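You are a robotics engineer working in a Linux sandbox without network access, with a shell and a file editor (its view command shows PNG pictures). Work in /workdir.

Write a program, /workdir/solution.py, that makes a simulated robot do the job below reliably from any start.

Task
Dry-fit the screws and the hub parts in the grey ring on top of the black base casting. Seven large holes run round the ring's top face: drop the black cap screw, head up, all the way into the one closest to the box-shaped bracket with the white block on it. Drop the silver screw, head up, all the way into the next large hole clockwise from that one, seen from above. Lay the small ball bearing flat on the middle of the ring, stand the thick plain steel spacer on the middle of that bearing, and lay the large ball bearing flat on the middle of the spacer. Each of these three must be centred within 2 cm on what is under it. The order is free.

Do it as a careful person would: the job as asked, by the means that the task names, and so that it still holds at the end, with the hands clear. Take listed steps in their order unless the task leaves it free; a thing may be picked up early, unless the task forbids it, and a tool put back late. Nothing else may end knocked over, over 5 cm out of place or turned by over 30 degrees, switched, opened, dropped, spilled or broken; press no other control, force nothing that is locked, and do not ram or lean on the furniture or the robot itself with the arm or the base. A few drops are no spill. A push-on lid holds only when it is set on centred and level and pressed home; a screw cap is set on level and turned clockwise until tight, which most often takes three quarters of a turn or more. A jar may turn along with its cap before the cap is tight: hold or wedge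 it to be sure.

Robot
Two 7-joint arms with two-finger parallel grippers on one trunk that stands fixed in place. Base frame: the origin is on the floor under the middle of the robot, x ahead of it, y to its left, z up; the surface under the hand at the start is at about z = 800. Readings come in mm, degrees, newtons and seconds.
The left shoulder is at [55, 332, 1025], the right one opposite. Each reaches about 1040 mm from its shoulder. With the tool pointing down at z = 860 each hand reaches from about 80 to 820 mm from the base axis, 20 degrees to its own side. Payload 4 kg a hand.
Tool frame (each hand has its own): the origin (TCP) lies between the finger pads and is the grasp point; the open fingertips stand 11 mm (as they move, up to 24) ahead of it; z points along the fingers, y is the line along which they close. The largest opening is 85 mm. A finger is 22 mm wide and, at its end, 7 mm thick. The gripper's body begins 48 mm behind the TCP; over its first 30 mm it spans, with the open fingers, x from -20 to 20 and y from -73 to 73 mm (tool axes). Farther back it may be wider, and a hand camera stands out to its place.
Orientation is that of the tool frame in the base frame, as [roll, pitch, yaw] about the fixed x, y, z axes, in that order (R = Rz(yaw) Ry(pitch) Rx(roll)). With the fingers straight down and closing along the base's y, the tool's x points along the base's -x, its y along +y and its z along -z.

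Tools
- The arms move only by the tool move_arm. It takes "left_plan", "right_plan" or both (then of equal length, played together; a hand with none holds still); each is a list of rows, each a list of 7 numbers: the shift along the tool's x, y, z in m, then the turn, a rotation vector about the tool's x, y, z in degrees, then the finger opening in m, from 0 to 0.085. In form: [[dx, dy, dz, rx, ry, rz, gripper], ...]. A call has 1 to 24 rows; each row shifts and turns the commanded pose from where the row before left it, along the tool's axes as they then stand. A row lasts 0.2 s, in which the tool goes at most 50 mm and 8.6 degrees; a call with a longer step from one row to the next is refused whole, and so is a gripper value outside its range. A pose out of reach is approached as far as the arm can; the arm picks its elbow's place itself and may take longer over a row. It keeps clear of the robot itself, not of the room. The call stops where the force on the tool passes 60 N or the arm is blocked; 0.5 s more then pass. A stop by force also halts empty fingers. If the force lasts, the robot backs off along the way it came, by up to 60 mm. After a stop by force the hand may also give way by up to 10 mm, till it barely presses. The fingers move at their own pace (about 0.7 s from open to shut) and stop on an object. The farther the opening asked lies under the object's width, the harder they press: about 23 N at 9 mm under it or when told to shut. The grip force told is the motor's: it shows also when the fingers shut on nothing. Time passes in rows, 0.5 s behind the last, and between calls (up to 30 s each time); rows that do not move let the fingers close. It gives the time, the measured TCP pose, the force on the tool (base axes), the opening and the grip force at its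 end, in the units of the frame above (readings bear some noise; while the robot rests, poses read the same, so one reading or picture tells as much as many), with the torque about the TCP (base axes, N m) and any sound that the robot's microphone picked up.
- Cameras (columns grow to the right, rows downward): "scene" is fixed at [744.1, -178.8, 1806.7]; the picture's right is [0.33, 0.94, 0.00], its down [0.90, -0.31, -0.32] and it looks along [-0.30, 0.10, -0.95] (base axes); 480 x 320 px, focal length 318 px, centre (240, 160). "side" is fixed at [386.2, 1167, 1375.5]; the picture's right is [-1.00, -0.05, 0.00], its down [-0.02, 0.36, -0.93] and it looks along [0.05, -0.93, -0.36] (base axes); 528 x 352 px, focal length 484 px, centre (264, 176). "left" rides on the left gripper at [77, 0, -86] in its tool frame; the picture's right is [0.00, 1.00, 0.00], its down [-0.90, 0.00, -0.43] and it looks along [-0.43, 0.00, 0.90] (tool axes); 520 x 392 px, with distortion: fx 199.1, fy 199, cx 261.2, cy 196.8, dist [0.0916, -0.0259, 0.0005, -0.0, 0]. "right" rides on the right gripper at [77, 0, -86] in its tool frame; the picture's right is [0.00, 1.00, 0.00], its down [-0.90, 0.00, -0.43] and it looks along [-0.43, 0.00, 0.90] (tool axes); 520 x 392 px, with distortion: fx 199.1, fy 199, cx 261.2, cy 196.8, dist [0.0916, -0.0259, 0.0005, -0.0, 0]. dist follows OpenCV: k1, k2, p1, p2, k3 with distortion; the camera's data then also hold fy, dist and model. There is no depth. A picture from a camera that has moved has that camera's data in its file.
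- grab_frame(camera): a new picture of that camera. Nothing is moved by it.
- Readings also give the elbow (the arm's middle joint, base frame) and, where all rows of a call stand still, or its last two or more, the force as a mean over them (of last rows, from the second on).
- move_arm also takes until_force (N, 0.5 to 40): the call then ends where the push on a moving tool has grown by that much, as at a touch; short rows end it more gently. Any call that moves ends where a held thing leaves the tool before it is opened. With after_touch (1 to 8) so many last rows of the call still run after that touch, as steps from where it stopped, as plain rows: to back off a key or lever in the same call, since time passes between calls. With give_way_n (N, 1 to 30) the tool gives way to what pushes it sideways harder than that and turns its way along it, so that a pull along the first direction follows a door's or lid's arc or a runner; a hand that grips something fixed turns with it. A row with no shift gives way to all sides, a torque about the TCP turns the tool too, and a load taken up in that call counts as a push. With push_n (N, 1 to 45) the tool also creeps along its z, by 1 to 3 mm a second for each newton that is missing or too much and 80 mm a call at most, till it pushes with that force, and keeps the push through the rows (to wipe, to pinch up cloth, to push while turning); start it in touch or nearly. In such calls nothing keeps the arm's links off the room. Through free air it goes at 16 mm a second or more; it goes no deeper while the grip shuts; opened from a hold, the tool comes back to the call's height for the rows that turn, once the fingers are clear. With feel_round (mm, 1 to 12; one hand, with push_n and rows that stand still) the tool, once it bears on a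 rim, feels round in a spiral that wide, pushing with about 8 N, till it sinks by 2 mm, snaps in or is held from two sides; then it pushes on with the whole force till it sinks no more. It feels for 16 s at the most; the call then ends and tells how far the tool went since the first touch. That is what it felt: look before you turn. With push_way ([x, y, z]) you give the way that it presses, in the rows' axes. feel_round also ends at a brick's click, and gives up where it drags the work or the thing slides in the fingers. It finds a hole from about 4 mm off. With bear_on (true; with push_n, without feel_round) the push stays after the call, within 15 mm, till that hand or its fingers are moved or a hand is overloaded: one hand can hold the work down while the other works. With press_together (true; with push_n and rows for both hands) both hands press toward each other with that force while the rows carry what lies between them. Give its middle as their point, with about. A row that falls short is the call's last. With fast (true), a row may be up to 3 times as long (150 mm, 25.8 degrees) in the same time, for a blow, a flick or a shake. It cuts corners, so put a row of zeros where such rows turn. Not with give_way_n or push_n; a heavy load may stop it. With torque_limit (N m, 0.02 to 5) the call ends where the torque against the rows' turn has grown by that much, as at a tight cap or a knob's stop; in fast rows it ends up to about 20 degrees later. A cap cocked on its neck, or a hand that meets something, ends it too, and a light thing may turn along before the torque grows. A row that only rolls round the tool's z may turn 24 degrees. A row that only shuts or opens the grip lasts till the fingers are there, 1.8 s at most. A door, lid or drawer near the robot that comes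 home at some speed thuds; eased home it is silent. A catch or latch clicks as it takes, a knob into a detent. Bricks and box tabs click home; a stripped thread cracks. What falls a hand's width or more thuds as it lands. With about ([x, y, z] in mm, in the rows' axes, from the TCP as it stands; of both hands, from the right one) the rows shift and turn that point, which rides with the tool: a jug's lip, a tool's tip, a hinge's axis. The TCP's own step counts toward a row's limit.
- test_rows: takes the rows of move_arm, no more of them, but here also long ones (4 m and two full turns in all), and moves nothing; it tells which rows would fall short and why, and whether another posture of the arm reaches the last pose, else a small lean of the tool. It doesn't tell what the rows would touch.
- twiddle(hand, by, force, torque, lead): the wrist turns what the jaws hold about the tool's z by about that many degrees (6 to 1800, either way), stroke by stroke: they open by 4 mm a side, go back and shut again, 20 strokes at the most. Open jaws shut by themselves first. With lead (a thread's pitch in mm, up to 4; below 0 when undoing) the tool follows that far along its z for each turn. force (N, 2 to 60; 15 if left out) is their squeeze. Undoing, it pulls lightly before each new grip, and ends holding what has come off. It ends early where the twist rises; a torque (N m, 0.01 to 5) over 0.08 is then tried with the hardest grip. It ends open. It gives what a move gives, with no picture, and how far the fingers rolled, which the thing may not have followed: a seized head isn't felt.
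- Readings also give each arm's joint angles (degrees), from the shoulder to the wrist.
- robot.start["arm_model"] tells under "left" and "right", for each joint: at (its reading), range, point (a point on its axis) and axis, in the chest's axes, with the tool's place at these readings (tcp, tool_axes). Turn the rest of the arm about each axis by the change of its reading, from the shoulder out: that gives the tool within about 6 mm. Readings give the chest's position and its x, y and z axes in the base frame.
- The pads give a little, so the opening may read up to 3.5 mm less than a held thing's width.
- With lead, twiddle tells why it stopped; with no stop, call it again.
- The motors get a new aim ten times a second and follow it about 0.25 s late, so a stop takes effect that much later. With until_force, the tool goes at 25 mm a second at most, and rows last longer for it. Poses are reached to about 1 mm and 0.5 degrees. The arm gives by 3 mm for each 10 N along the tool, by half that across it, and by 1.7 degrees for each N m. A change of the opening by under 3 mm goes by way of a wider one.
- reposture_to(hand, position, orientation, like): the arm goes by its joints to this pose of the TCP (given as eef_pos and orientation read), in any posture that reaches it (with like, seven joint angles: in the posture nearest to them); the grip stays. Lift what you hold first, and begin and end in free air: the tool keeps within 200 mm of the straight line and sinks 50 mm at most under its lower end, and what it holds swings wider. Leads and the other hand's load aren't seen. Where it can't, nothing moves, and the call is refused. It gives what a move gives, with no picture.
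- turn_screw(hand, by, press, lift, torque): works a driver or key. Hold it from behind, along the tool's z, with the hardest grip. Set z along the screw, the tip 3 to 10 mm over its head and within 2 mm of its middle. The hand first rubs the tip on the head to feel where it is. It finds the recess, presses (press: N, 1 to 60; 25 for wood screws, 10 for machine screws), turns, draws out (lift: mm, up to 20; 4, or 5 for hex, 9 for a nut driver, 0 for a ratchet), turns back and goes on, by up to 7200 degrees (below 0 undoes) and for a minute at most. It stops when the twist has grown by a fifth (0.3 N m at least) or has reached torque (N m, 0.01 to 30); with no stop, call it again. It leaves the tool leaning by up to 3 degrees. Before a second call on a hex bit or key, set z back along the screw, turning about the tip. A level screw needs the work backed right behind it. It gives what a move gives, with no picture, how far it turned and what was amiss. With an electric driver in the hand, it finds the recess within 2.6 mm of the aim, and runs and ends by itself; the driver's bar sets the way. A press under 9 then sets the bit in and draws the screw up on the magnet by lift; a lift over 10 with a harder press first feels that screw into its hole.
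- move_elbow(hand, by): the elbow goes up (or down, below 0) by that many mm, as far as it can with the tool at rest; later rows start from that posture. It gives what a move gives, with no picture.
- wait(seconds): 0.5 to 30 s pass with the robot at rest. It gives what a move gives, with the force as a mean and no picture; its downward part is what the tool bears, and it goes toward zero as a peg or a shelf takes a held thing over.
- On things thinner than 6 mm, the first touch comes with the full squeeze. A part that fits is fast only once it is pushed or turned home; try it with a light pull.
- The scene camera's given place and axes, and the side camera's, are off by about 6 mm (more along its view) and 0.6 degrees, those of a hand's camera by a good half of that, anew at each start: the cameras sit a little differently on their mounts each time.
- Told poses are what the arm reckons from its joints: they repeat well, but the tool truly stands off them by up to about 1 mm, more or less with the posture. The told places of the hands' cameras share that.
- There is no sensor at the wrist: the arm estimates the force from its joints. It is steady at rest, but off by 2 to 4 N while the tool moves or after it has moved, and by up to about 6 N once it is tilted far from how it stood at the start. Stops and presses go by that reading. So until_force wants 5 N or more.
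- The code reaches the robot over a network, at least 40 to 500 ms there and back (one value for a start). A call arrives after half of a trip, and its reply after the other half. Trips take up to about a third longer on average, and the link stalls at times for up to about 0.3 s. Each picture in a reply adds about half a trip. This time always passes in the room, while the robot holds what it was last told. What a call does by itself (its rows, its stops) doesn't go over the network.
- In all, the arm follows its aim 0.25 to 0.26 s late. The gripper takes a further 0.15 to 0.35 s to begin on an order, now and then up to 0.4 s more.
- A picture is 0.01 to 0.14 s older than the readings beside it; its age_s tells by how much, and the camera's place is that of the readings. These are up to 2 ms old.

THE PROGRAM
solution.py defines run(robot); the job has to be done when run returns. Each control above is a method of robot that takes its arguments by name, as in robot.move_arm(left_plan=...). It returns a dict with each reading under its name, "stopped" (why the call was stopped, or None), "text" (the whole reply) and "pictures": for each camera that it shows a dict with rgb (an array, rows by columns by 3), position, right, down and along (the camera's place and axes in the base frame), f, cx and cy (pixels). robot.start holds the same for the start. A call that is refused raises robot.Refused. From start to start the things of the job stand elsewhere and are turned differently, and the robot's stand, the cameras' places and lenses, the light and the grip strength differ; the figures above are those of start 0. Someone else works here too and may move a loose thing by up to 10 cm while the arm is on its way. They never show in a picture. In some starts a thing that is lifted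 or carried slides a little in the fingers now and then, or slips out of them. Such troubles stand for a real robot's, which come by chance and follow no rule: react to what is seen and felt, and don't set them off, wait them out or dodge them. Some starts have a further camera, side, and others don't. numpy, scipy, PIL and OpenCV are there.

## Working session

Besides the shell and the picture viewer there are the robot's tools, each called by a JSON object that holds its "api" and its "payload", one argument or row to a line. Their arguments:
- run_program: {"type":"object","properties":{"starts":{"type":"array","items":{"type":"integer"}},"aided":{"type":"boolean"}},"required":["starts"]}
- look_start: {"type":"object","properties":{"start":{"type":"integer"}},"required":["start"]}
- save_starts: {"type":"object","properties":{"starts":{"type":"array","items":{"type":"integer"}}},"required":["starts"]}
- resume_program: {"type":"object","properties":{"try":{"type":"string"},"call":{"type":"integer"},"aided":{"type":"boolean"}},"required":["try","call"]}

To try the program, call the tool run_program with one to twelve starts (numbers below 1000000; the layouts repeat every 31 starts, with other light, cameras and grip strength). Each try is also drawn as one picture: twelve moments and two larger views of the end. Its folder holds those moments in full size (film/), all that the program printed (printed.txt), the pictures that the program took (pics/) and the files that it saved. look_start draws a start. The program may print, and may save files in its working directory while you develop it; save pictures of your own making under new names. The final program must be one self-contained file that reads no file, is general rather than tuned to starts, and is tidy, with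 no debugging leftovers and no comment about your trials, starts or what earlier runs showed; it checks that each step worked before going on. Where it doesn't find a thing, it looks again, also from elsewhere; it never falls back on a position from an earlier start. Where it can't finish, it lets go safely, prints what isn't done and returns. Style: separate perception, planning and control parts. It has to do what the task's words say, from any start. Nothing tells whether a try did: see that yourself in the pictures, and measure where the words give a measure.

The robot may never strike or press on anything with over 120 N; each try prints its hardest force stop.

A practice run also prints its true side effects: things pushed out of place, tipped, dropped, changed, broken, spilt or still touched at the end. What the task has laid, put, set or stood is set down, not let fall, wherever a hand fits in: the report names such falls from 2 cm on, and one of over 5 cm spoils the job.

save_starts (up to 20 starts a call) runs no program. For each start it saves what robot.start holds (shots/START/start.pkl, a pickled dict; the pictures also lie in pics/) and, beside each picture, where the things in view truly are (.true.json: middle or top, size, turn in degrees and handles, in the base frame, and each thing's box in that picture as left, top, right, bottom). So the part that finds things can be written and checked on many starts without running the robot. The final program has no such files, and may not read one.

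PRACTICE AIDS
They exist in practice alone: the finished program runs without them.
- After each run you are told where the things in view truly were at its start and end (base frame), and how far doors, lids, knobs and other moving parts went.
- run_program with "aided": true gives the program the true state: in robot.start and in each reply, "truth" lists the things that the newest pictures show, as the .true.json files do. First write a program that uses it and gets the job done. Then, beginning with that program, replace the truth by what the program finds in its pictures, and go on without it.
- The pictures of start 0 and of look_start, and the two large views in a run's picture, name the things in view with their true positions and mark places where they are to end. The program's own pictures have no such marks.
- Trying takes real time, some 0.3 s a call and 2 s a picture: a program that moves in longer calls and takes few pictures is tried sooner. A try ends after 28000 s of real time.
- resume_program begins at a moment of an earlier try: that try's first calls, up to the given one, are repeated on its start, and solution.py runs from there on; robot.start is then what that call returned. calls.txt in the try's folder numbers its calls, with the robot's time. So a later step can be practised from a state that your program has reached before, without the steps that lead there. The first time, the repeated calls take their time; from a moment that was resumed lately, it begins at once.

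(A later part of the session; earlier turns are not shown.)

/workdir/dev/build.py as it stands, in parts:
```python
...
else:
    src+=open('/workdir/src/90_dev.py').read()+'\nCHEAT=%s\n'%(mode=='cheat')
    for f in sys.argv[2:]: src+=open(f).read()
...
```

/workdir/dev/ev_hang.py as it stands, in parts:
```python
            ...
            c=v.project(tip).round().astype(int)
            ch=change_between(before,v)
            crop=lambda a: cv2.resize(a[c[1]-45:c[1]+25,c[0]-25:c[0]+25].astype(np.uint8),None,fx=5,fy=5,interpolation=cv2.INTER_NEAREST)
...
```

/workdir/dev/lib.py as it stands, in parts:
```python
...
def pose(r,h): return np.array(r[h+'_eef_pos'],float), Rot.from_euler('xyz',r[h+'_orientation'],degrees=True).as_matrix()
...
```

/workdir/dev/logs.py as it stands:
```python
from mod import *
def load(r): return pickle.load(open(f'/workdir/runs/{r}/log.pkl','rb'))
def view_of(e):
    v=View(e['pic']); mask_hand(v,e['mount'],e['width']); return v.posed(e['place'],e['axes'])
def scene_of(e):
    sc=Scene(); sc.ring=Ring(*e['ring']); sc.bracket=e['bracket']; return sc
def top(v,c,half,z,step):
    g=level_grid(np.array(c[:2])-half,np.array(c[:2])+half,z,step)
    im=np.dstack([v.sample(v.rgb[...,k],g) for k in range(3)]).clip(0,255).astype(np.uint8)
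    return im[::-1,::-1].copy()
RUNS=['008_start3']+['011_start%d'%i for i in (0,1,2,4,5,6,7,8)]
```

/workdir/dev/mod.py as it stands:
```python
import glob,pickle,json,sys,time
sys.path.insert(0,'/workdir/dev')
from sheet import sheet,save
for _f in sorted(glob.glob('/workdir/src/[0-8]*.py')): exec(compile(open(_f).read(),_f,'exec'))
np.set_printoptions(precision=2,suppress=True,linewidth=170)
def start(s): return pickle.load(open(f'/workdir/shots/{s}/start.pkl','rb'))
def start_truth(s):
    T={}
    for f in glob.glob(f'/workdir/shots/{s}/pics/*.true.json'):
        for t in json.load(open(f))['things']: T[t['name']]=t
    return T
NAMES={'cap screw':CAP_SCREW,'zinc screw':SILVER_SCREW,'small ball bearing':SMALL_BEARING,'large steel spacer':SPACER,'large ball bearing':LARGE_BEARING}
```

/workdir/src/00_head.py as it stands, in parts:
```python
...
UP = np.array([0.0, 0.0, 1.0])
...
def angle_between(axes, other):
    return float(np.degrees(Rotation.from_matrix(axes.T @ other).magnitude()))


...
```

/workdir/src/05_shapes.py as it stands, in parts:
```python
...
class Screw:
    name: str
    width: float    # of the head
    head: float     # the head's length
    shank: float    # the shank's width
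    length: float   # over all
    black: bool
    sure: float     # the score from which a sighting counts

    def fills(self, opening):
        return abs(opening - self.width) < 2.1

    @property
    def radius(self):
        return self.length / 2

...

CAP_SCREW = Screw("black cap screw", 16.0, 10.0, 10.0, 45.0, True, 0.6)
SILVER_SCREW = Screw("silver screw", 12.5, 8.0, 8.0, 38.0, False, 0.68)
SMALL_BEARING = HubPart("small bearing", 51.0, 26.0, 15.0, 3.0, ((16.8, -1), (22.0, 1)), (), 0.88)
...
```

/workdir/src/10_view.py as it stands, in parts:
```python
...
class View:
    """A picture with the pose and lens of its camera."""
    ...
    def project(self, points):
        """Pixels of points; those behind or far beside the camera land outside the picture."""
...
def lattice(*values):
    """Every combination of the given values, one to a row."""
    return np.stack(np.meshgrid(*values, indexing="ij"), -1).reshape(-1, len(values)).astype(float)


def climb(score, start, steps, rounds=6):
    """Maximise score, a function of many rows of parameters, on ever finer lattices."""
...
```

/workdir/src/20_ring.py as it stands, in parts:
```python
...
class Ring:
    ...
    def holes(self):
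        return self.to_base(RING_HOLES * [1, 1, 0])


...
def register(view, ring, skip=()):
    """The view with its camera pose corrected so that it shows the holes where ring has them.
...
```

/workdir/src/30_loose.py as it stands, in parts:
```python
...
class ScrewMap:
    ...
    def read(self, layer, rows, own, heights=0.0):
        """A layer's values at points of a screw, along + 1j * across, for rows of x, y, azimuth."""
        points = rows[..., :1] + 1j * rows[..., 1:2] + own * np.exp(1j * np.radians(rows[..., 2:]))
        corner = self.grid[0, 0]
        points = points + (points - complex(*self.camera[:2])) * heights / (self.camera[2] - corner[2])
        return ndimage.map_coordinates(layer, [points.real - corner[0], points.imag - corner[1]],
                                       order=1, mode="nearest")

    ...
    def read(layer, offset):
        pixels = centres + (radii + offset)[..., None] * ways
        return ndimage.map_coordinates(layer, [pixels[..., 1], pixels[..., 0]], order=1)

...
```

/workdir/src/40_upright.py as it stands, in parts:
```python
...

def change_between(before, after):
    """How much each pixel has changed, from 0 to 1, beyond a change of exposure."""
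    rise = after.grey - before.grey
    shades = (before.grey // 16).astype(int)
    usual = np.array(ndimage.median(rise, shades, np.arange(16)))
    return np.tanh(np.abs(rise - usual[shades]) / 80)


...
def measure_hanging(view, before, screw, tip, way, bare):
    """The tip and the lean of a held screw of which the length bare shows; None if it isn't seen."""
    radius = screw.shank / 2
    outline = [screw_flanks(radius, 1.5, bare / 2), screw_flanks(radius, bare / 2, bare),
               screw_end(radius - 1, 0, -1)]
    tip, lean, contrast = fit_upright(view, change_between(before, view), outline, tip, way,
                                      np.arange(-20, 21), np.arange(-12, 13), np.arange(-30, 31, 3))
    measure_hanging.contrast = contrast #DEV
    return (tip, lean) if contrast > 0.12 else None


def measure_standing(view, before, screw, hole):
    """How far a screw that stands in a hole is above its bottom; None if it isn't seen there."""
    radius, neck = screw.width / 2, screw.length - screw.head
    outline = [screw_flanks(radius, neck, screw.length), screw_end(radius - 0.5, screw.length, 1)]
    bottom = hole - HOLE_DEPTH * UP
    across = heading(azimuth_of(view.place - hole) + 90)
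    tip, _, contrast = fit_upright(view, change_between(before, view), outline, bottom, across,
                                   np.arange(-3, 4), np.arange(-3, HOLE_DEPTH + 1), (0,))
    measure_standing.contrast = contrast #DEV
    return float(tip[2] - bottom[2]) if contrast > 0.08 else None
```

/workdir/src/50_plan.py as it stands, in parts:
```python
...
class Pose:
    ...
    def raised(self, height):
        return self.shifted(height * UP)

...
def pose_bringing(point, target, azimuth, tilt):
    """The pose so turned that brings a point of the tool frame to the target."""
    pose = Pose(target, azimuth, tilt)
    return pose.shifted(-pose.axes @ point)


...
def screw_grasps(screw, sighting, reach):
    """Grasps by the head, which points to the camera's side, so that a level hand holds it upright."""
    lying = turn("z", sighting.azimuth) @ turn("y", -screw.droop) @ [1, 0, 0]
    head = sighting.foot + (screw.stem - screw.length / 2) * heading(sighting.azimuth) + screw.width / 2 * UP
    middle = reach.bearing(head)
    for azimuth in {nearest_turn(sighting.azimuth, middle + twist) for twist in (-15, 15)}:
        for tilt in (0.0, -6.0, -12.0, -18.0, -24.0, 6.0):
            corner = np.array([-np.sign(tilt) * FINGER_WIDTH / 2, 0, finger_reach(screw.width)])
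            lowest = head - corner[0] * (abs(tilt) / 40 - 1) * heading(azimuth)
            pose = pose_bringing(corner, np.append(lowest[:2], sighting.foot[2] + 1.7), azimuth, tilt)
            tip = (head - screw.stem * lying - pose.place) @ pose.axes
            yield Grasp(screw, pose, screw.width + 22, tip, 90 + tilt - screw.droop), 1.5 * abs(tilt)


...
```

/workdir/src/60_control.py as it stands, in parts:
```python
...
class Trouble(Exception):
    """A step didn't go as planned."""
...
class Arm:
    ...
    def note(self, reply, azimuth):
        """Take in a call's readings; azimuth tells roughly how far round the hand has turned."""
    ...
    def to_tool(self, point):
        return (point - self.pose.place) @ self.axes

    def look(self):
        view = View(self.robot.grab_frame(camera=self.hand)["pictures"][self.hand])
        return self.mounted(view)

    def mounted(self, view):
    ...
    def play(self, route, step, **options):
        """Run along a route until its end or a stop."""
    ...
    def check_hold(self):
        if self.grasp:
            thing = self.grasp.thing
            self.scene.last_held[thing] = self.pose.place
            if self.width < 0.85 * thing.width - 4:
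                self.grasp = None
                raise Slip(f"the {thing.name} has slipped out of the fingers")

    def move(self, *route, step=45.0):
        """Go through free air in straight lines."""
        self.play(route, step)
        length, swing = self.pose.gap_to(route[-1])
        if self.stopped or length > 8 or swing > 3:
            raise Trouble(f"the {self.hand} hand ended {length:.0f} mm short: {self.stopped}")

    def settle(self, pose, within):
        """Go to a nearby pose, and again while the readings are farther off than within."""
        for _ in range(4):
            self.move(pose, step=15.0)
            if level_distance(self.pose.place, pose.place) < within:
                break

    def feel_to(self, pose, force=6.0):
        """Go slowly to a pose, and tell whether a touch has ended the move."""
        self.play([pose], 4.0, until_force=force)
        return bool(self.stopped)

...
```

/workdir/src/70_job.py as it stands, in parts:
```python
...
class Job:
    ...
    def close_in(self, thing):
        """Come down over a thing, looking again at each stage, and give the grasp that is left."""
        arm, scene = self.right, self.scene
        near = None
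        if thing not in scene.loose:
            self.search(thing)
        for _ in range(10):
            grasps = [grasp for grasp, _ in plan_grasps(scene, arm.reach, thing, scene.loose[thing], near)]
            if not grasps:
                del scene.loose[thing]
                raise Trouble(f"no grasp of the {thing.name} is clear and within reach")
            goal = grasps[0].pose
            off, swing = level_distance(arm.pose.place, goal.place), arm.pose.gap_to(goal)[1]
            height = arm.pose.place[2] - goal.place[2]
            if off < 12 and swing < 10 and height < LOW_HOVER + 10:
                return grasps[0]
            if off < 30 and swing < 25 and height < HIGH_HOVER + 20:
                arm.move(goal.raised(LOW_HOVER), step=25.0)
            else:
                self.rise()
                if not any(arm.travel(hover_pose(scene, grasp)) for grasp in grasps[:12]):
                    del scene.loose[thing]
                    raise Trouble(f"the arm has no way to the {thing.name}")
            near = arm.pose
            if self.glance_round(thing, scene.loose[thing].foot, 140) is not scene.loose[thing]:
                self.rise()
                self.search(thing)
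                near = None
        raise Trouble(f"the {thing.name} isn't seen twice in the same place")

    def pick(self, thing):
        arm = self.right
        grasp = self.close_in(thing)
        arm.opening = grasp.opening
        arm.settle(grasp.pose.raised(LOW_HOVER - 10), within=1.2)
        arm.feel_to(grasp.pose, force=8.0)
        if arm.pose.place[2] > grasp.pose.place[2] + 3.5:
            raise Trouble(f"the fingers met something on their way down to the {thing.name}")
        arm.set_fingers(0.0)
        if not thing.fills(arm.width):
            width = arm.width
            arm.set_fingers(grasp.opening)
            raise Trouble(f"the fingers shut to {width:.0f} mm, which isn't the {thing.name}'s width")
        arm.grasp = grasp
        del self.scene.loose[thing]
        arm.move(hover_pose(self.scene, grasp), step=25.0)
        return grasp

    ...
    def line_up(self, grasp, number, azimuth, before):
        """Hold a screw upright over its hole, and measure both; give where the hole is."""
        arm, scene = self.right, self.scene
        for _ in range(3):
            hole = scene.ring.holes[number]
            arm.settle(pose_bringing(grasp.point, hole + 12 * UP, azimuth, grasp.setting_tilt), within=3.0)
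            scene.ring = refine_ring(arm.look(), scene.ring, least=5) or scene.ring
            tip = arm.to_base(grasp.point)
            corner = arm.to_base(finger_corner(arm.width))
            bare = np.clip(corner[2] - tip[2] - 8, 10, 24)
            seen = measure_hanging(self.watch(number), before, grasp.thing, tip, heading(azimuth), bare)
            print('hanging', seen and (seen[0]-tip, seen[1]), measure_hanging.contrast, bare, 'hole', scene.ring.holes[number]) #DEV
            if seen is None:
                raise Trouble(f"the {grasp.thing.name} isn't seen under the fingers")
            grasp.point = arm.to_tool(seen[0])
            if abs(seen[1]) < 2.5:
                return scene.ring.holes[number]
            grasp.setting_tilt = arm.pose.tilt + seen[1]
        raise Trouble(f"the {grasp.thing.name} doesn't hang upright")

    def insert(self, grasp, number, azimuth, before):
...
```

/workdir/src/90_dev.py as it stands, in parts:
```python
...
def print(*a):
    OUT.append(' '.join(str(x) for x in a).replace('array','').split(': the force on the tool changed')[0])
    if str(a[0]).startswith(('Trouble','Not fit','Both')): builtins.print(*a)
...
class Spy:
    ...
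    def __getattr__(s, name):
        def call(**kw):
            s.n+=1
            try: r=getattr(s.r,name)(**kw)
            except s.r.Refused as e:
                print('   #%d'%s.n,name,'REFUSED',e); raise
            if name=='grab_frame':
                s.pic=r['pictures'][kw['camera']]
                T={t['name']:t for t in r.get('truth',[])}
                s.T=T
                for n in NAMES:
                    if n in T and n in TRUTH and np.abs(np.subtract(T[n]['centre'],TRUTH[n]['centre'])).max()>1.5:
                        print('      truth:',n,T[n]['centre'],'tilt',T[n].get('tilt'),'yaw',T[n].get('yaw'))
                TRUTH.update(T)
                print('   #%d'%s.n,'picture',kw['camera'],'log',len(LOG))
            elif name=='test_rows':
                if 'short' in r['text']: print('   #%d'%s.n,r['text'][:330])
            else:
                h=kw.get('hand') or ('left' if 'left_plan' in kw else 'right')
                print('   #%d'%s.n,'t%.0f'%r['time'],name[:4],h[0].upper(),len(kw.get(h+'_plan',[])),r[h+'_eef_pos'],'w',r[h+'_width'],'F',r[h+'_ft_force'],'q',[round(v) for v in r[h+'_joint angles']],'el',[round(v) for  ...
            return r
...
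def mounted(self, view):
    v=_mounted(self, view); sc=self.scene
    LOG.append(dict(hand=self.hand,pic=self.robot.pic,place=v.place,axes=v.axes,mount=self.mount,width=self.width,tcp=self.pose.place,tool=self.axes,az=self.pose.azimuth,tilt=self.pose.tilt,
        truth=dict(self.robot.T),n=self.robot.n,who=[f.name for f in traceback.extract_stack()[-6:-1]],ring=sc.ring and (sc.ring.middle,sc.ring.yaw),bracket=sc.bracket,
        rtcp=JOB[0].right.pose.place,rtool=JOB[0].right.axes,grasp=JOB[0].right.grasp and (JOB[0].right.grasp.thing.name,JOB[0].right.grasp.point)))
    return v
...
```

View /tmp/z.png

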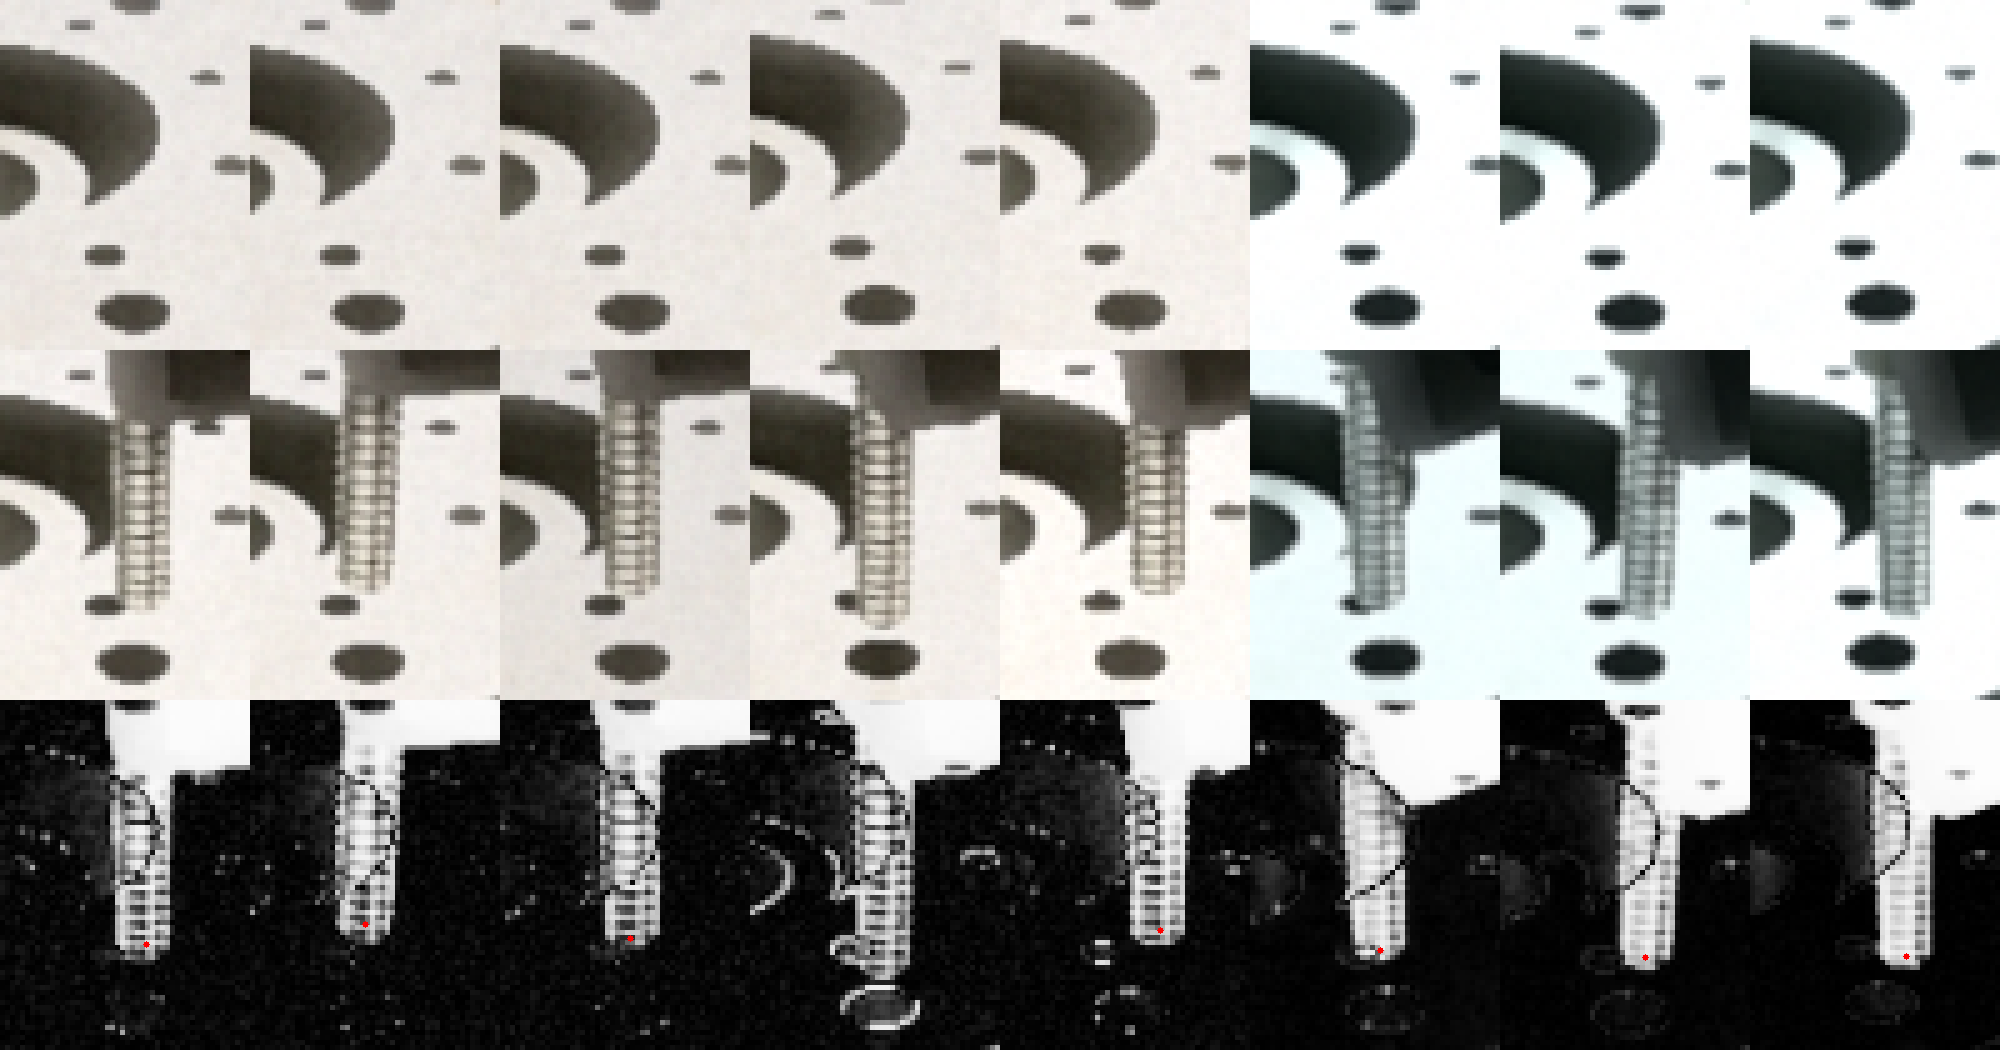

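```bash
cd /workdir && python - <<'EOF'
p='src/40_upright.py'
s=open(p).read()
s=s.replace('''def change_between(before, after):
    """How much each pixel has changed, from 0 to 1, beyond a change of exposure."""
    rise = after.grey - before.grey
    shades = (before.grey // 16).astype(int)
    usual = np.array(ndimage.median(rise, shades, np.arange(16)))
    return np.tanh(np.abs(rise - usual[shades]) / 80)
''','''def laid_over(before, after, near):
    """The earlier picture, shifted by what the camera has crept so that it fits round a point."""
    pixels = np.round(after.project(near)) + lattice(np.arange(-80, 81), np.arange(-20, 61))
    wanted = ndimage.map_coordinates(ndimage.laplace(cv2.blur(after.grey, (3, 3))), pixels.T[::-1], order=0)
    edges = ndimage.laplace(cv2.blur(before.grey, (3, 3)))

    def likeness(shifts):
        return wanted @ ndimage.map_coordinates(edges, (pixels - shifts[:, None]).T[::-1])

    return ndimage.shift(before.grey, climb(likeness, [0, 0], [1, 1], rounds=4)[0][::-1], mode="nearest")


def change_between(before, after, near):
    """How much each pixel near a point has changed, from 0 to 1, beyond a change of exposure."""
    earlier = np.clip(laid_over(before, after, near), 0, 255)
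    rise = after.grey - earlier
    shades = (earlier // 16).astype(int)
    usual = np.array(ndimage.median(rise, shades, np.arange(16)))
    return ndimage.grey_closing(np.tanh(np.abs(rise - usual[shades]) / 80), 3)
''')
s=s.replace("change_between(before, view), outline, tip, way,","change_between(before, view, tip), outline, tip, way,")
s=s.replace("change_between(before, view), outline, bottom,","change_between(before, view, hole), outline, bottom,")
open(p,'w').write(s)
p='dev/ev_hang.py'
s=open(p).read()
s=s.replace("change_between(before,v)","change_between(before,v,tip)")
open(p,'w').write(s)
EOF
time python dev/ev_hang.py 015_start12 015_start15 015_start10 015_start11 015_start13 011_start8 011_start2 011_start1
```

```text
015_start12 7 silve bare 15 (array([-2.37,  0.  , -2.44]), 3.7) c 0.71 above hole 9 ([634.0, -140.0, 1162.0], 1) [ 631.36 -140.18 1142.96]
015_start12 9 silve bare 17 (array([ 1.53, -0.  ,  0.16]), 0.3) c 0.67 above hole 13 ([635.0, -138.0, 1165.0], 3) [ 634.52 -138.74 1146.32]
015_start12 11 silve bare 17 (array([-1.12, -0.  , -0.28]), 4.3) c 0.68 above hole 12 ([635.0, -138.0, 1165.0], 1) [ 633.   -138.53 1145.31]
015_start12 17 silve bare 13 (array([-0.87,  0.  , -4.59]), 0.9) c 0.20 above hole 7 ([634.0, -139.0, 1160.0], 1) [ 632.8  -138.95 1140.76]
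015_start12 23 silve bare 13 (array([-4.19,  0.  , -0.72]), 1.6) c 0.72 above hole 12 ([631.0, -138.0, 1165.0], 1) [ 628.87 -137.96 1145.18]
015_start12 29 black bare 21 (array([-1.51,  0.4 , -3.5 ]), -2.0) c 0.91 above hole 7 ([598.0, -200.0, 1163.0], 1) [ 596.52 -200.24 1142.35]
015_start15 17 silve bare 12 (array([ 0.  ,  0.  , -3.25]), -1.2) c 0.81 above hole 8 ([636.0, -90.0, 1161.0], 1) [ 634.03  -89.01 1139.88]
015_start15 19 silve bare 11 (array([-2.56,  0.01, -4.19]), -3.9) c 0.83 above hole 8 ([632.0, -89.0, 1161.0], 4) [ 630.58  -88.   1139.59]
015_start15 21 silve bare 10 (array([-3.31, -0.  , -4.47]), -2.9) c 0.84 above hole 7 ([631.0, -89.0, 1160.0], 1) [ 629.13  -87.68 1139.22]
015_start15 27 black bare 20 (array([-0.69,  0.06, -1.81]), 0.6) c 0.95 above hole 11 ([599.0, -151.0, 1167.0], 1) [ 597.25 -149.57 1141.97]
015_start10 7 silve bare 15 (array([-3.34,  0.01, -1.78]), 3.9) c 0.83 above hole 9 ([683.0, -190.0, 1162.0], 1) [ 681.36 -189.68 1143.75]
015_start10 9 silve bare 17 (array([ 0.84, -0.  ,  0.97]), -0.6) c 0.73 above hole 13 ([684.0, -190.0, 1166.0], 3) [ 683.75 -189.35 1147.93]
015_start10 15 black bare 21 (array([-1.29,  0.23, -0.47]), -1.0) c 0.89 above hole 13 ([649.0, -250.0, 1170.0], 0) [ 647.55 -248.73 1145.68]
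015_start11 7 silve bare 13 (array([-0.87,  0.  , -2.12]), -3.2) c 0.71 above hole 9 ([685.0, -139.0, 1162.0], 1) [ 683.14 -139.15 1142.39]
015_start11 9 silve bare 16 (array([ 1.03, -0.  , -0.28]), -1.9) c 0.74 above hole 13 ([684.0, -139.0, 1166.0], 2) [ 682.92 -139.14 1145.87]
015_start11 15 black bare 21 (array([-2.12, -0.01, -1.12]), -2.0) c 0.90 above hole 12 ([648.0, -201.0, 1169.0], 1) [ 646.73 -201.57 1144.82]
015_start13 7 silve bare 15 (array([-3.59,  0.01, -1.34]), 4.9) c 0.73 above hole 11 ([633.0, -139.0, 1164.0], 1) [ 629.75 -139.51 1144.16]
015_start13 13 black bare 20 (array([-2.2 ,  0.59,  0.59]), 2.0) c 0.93 above hole 12 ([598.0, -200.0, 1168.0], 1) [ 595.46 -199.02 1145.21]
011_start8 7 silve bare 12 (array([0.34, 0.  , 3.69]), -1.1) c 0.80 above hole 15 ([635.0, -89.0, 1168.0], 1) [ 634.54  -87.87 1149.54]
011_start8 9 silve bare 10 (array([-0.62, -0.  , -0.31]), 1.0) c 0.86 above hole 12 ([635.0, -90.0, 1165.0], 4) [ 632.63  -89.07 1146.87]
011_start8 11 silve bare 10 (array([-0.12,  0.  , -0.75]), 0.2) c 0.82 above hole 12 ([634.0, -89.0, 1165.0], 3) [ 633.38  -88.93 1146.4 ]
011_start8 17 black bare 20 (array([-1.46,  0.13, -0.16]), 0.4) c 0.92 above hole 11 ([599.0, -152.0, 1167.0], 1) [ 597.7  -150.79 1145.5 ]
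011_start2 7 silve bare 15 (array([-2.62, -0.01,  4.44]), -3.2) c 0.61 above hole 17 ([632.0, -137.0, 1170.0], 0) [ 629.99 -136.96 1150.37]
011_start2 9 silve bare 10 (array([ 0.44, -0.  ,  0.06]), -1.3) c 0.53 above hole 12 ([635.0, -139.0, 1165.0], 2) [ 632.49 -138.3  1145.28]
011_start2 15 black bare 21 (array([-2.02,  0.55, -1.59]), -0.4) c 0.95 above hole 11 ([597.0, -200.0, 1167.0], 2) [ 596.12 -199.56 1143.02]
011_start1 7 silve bare 15 (array([-0.53, -0.  ,  2.81]), -1.9) c 0.64 above hole 16 ([634.0, -139.0, 1169.0], 1) [ 632.44 -138.19 1149.29]
011_start1 13 black bare 20 (array([-0.75,  0.2 ,  0.12]), -2.4) c 0.91 above hole 11 ([599.0, -200.0, 1167.0], 2) [ 598.08 -199.93 1145.94]
011_start1 15 black bare 20 (array([-0.03,  0.01, -0.22]), -0.2) c 0.91 above hole 12 ([601.0, -199.0, 1169.0], 0) [ 598.67 -198.06 1147.73]
real	0m16.271s
user	0m15.247s
sys	0m1.212s
```

View /tmp/z.png

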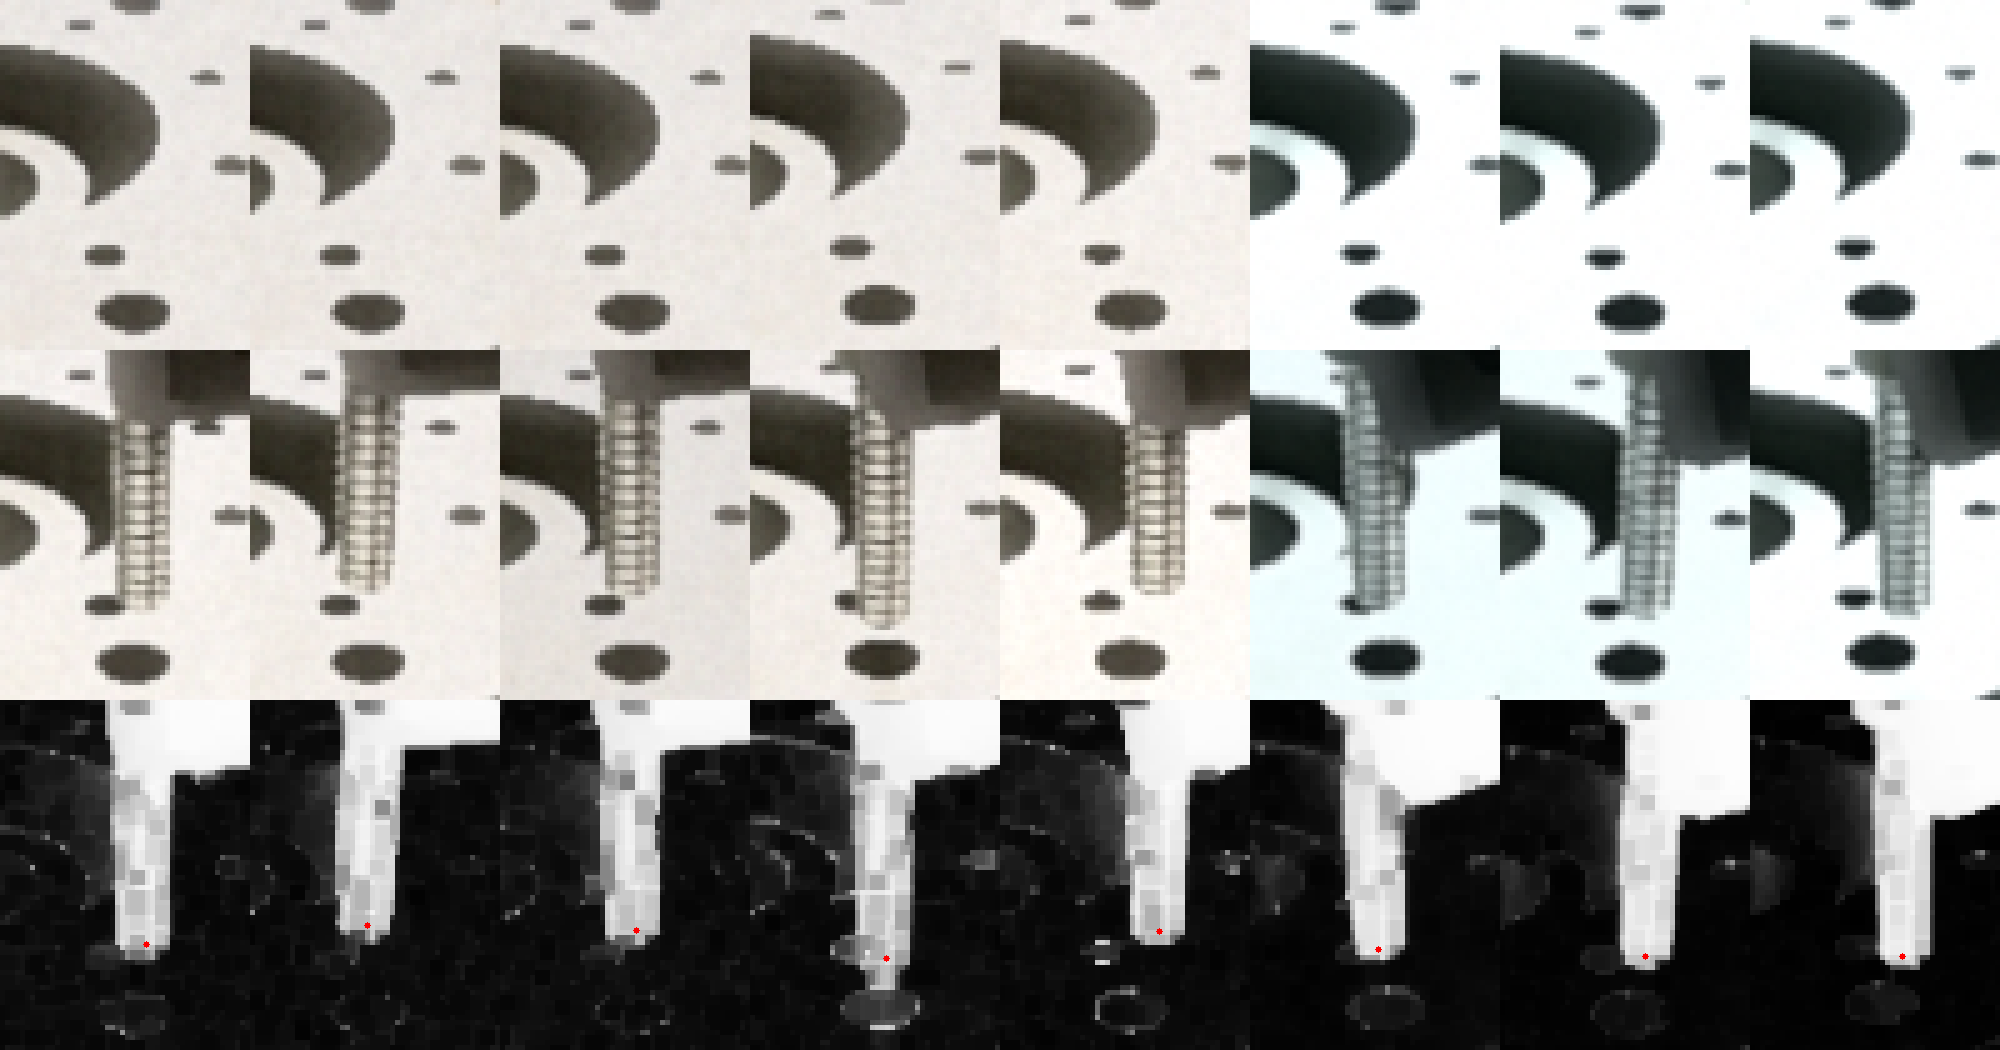

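```bash
cd /workdir && cat > /tmp/a.py <<'EOF'
import sys; sys.path.insert(0,'/workdir/dev')
from logs import *
import os
for r in sorted(os.listdir('/workdir/runs')):
    if r[:3]!='015': continue
    L=load(r); out=[]
    for i,e in enumerate(L):
        if e['hand']!='left': continue
        ring=Ring(*L[-1]['ring'])
        if 'calibrate' in e['who']: b=e; pb=register(view_of(e),ring).project(ring.holes); continue
        d=register(view_of(e),ring).project(ring.holes)-pb
        out.append('%d: %.1fmm %.1fdeg %.1fpx'%(i,np.linalg.norm(e['tcp']-b['tcp']),angle_between(e['tool'],b['tool']),np.linalg.norm(d.mean(0))))
    print(r,' | '.join(out))
EOF
python /tmp/a.py; grep -n -E "seen:|truth|Trouble|set |held" runs/015_start13/dev.txt | sed -n 18,60p | cut -c1-200
```

```text
015_start10 7: 0.0mm 0.0deg 0.9px | 9: 0.0mm 0.0deg 0.9px | 10: 0.0mm 0.0deg 0.4px | 15: 0.0mm 0.0deg 0.8px | 16: 0.0mm 0.0deg 0.7px
015_start11 7: 0.0mm 0.0deg 0.9px | 9: 0.0mm 0.0deg 0.9px | 10: 0.0mm 0.0deg 0.7px | 15: 0.0mm 0.0deg 0.0px | 16: 0.0mm 0.0deg 0.4px
015_start12 7: 0.0mm 0.0deg 0.1px | 9: 0.0mm 0.0deg 0.1px | 11: 0.0mm 0.0deg 0.3px | 17: 0.0mm 0.0deg 1.1px | 23: 0.0mm 0.0deg 0.2px | 24: 0.0mm 0.0deg 0.5px | 29: 0.0mm 0.0deg 1.3px | 30: 0.0mm 0.0deg 1.0px
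015_start13 7: 0.0mm 0.0deg 0.8px | 8: 0.0mm 0.0deg 0.7px | 13: 0.0mm 0.0deg 0.6px | 14: 0.0mm 0.0deg 1.0px
015_start14 7: 0.0mm 0.0deg 0.3px | 8: 0.0mm 0.0deg 0.6px | 13: 0.0mm 0.0deg 1.0px | 14: 0.0mm 0.0deg 1.0px
015_start15 17: 0.0mm 0.0deg 0.1px | 19: 0.0mm 0.0deg 0.1px | 21: 0.0mm 0.0deg 0.1px | 22: 0.0mm 0.0deg 0.3px | 27: 0.0mm 0.0deg 0.2px | 28: 0.0mm 0.0deg 0.4px
015_start16 7: 0.0mm 0.0deg 0.6px | 8: 0.0mm 0.0deg 0.4px | 13: 0.0mm 0.0deg 0.6px | 14: 0.0mm 0.0deg 0.5px
015_start2 7: 0.0mm 0.0deg 0.7px | 8: 0.0mm 0.0deg 0.8px | 13: 0.0mm 0.0deg 1.0px | 15: 0.0mm 0.0deg 1.0px | 16: 0.0mm 0.0deg 1.1px
98:      truth: small ball bearing [393.0, -312.0, 808.0] tilt 0 yaw -141.0
100:      seen: [('small b', ([ 373.7, -327.5,  800. ]), 0.98, 0, 0, ([-19.3, -15.5]))]
105:Trouble: the fingers shut to 0 mm, which isn't the small bearing's width.
111:      truth: small ball bearing [425.0, -285.0, 807.0] tilt 0 yaw -139.0
113:      seen: [('small b', ([ 425.4, -283.8,  800. ]), 0.98, 0, 0, ([0.4, 1.2]))]
116:      seen: [('small b', ([ 424.8, -283.9,  800. ]), 0.98, 0, 0, ([-0.2,  1.1]))]
119:      seen: [('small b', ([ 424.6, -284.1,  800. ]), 0.99, 0, 0, ([-0.4,  0.9]))]
125:      truth: small ball bearing [672.0, -198.0, 1149.0] tilt 1 yaw -59.0
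128:held [ 0.6 -0.1  0.4]
134:      truth: small ball bearing [671.0, -198.0, 1131.0] tilt 0 yaw -59.0
137:set [0.8 0.5 0. ]
143:      seen: [('spacer', ([ 411.4, -170.1,  800. ]), 0.71, 0, 0, ([-1.6, -0.1]))]
146:      seen: [('spacer', ([ 411.3, -170.1,  800. ]), 0.72, 0, 0, ([-1.7, -0.1]))]
152:      truth: large steel spacer [671.0, -197.0, 1176.0] tilt 0 yaw -58.0
155:held [ 0.8 -0.4  0.5]
161:      truth: large steel spacer [670.0, -198.0, 1156.0] tilt 0 yaw -59.0
164:set [ 0.  -0.1  0. ]
170:      seen: [('large b', ([340. , 403.5, 800. ]), 0.99, 0, 0, ([-1. , -1.5]))]
173:      seen: [('large b', ([340.1, 403.5, 800. ]), 0.99, 0, 0, ([-0.9, -1.5]))]
179:      truth: large ball bearing [674.0, -199.0, 1197.0] tilt 0 yaw 57.0
182:held [ 0.  -0.1  0. ]
189:      truth: large ball bearing [670.0, -198.0, 1182.0] tilt 0 yaw 56.0
192:set [-0.4  0.3  0. ]
```

```bash
cd /workdir && cat > dev/ed.py <<'EOF'
def ed(p,*pairs):
    p='/workdir/src/'+p; s=open(p).read()
    for a,b in zip(pairs[::2],pairs[1::2]):
        assert s.count(a)==1,(s.count(a),a)
        s=s.replace(a,b)
    open(p,'w').write(s)
EOF
cp /tmp/src_old/40_upright.py src/40_upright.py && cd dev && python - <<'EOF'
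from ed import ed
ed('40_upright.py',"    return np.tanh(np.abs(rise - usual[shades]) / 80)","    return ndimage.grey_closing(np.tanh(np.abs(rise - usual[shades]) / 80), 3)")
ed('60_control.py','''    def look(self):
        view = View(self.robot.grab_frame(camera=self.hand)["pictures"][self.hand])
        return self.mounted(view)
''','''    def picture(self):
        """A picture of the hand's camera, taken once the arm has come to rest."""
        self.note(self.robot.wait(seconds=0.5), self.pose.azimuth)
        self.check_hold()
        return View(self.robot.grab_frame(camera=self.hand)["pictures"][self.hand])

    def look(self):
        return self.mounted(self.picture())
''','''        view = View(self.robot.grab_frame(camera=self.hand)["pictures"][self.hand])
        mount =''','''        view = self.picture()
        mount =''',
'''    def feel_to(self, pose, force=6.0):
        """Go slowly to a pose, and tell whether a touch has ended the move."""
        self.play([pose], 4.0, until_force=force)''','''    def feel_to(self, pose, force=6.0):
        """Go slowly to a pose, and tell whether a touch has ended the move."""
        self.play([pose], 3.0, until_force=force)''')
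ed('05_shapes.py','''    black: bool
''','''    leeway: float   # how far it may lean and still go into its hole
    black: bool
''','45.0, True','45.0, 2.8, True','38.0, False','38.0, 6.0, False')
ed('50_plan.py',"sighting.foot[2] + 1.7","sighting.foot[2]")
ed('70_job.py',"if off < 12 and swing < 10","if off < 6 and swing < 10",
'''        arm.feel_to(grasp.pose, force=8.0)
        if arm.pose.place[2] > grasp.pose.place[2] + 3.5:
            raise Trouble(f"the fingers met something on their way down to the {thing.name}")
''','''        arm.feel_to(grasp.pose.raised(-8 if isinstance(thing, Screw) else 0))
        print('down', arm.stopped, arm.pose.place - grasp.pose.place, grasp.pose.tilt) #DEV
        if arm.pose.place[2] > grasp.pose.place[2] + 3.5:
            raise Trouble(f"the fingers met something on their way down to the {thing.name}")
        if arm.stopped:
            arm.move(arm.pose.raised(1.5))
''',
'''    def pick(self, thing):
''','''    def pick(self, thing):
        """Grasp a thing and lift it. For a screw the fingertips first feel for what it lies on."""
''',
'''        for _ in range(3):
            hole = scene.ring.holes[number]
            arm.settle(pose_bringing(grasp.point, hole + 12 * UP, azimuth, grasp.setting_tilt), within=3.0)''',
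'''        for height in (14, 14, 18, 11):
            hole = scene.ring.holes[number]
            arm.settle(pose_bringing(grasp.point, hole + height * UP, azimuth, grasp.setting_tilt), within=3.0)''',
'''            if seen is None:
                raise Trouble(f"the {grasp.thing.name} isn't seen under the fingers")
            grasp.point = arm.to_tool(seen[0])
            if abs(seen[1]) < 2.5:
                return scene.ring.holes[number]
            grasp.setting_tilt = arm.pose.tilt + seen[1]
        raise Trouble(f"the {grasp.thing.name} doesn't hang upright")''',
'''            if seen is not None:
                tip, lean = seen
                grasp.point = arm.to_tool(tip)
                if abs(lean) < grasp.thing.leeway:
                    return scene.ring.holes[number]
                grasp.setting_tilt = arm.pose.tilt + lean
        raise Trouble(f"the {grasp.thing.name} isn't seen to hang upright")''')
ed('90_dev.py',"            elif name=='test_rows':","            elif name=='wait': pass\n            elif name=='test_rows':")
s=open('ev_hang.py').read().replace("change_between(before,v,tip)","change_between(before,v)"); open('ev_hang.py','w').write(s)
EOF
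cd .. && python dev/build.py dev
```

```text
1604 lines
```

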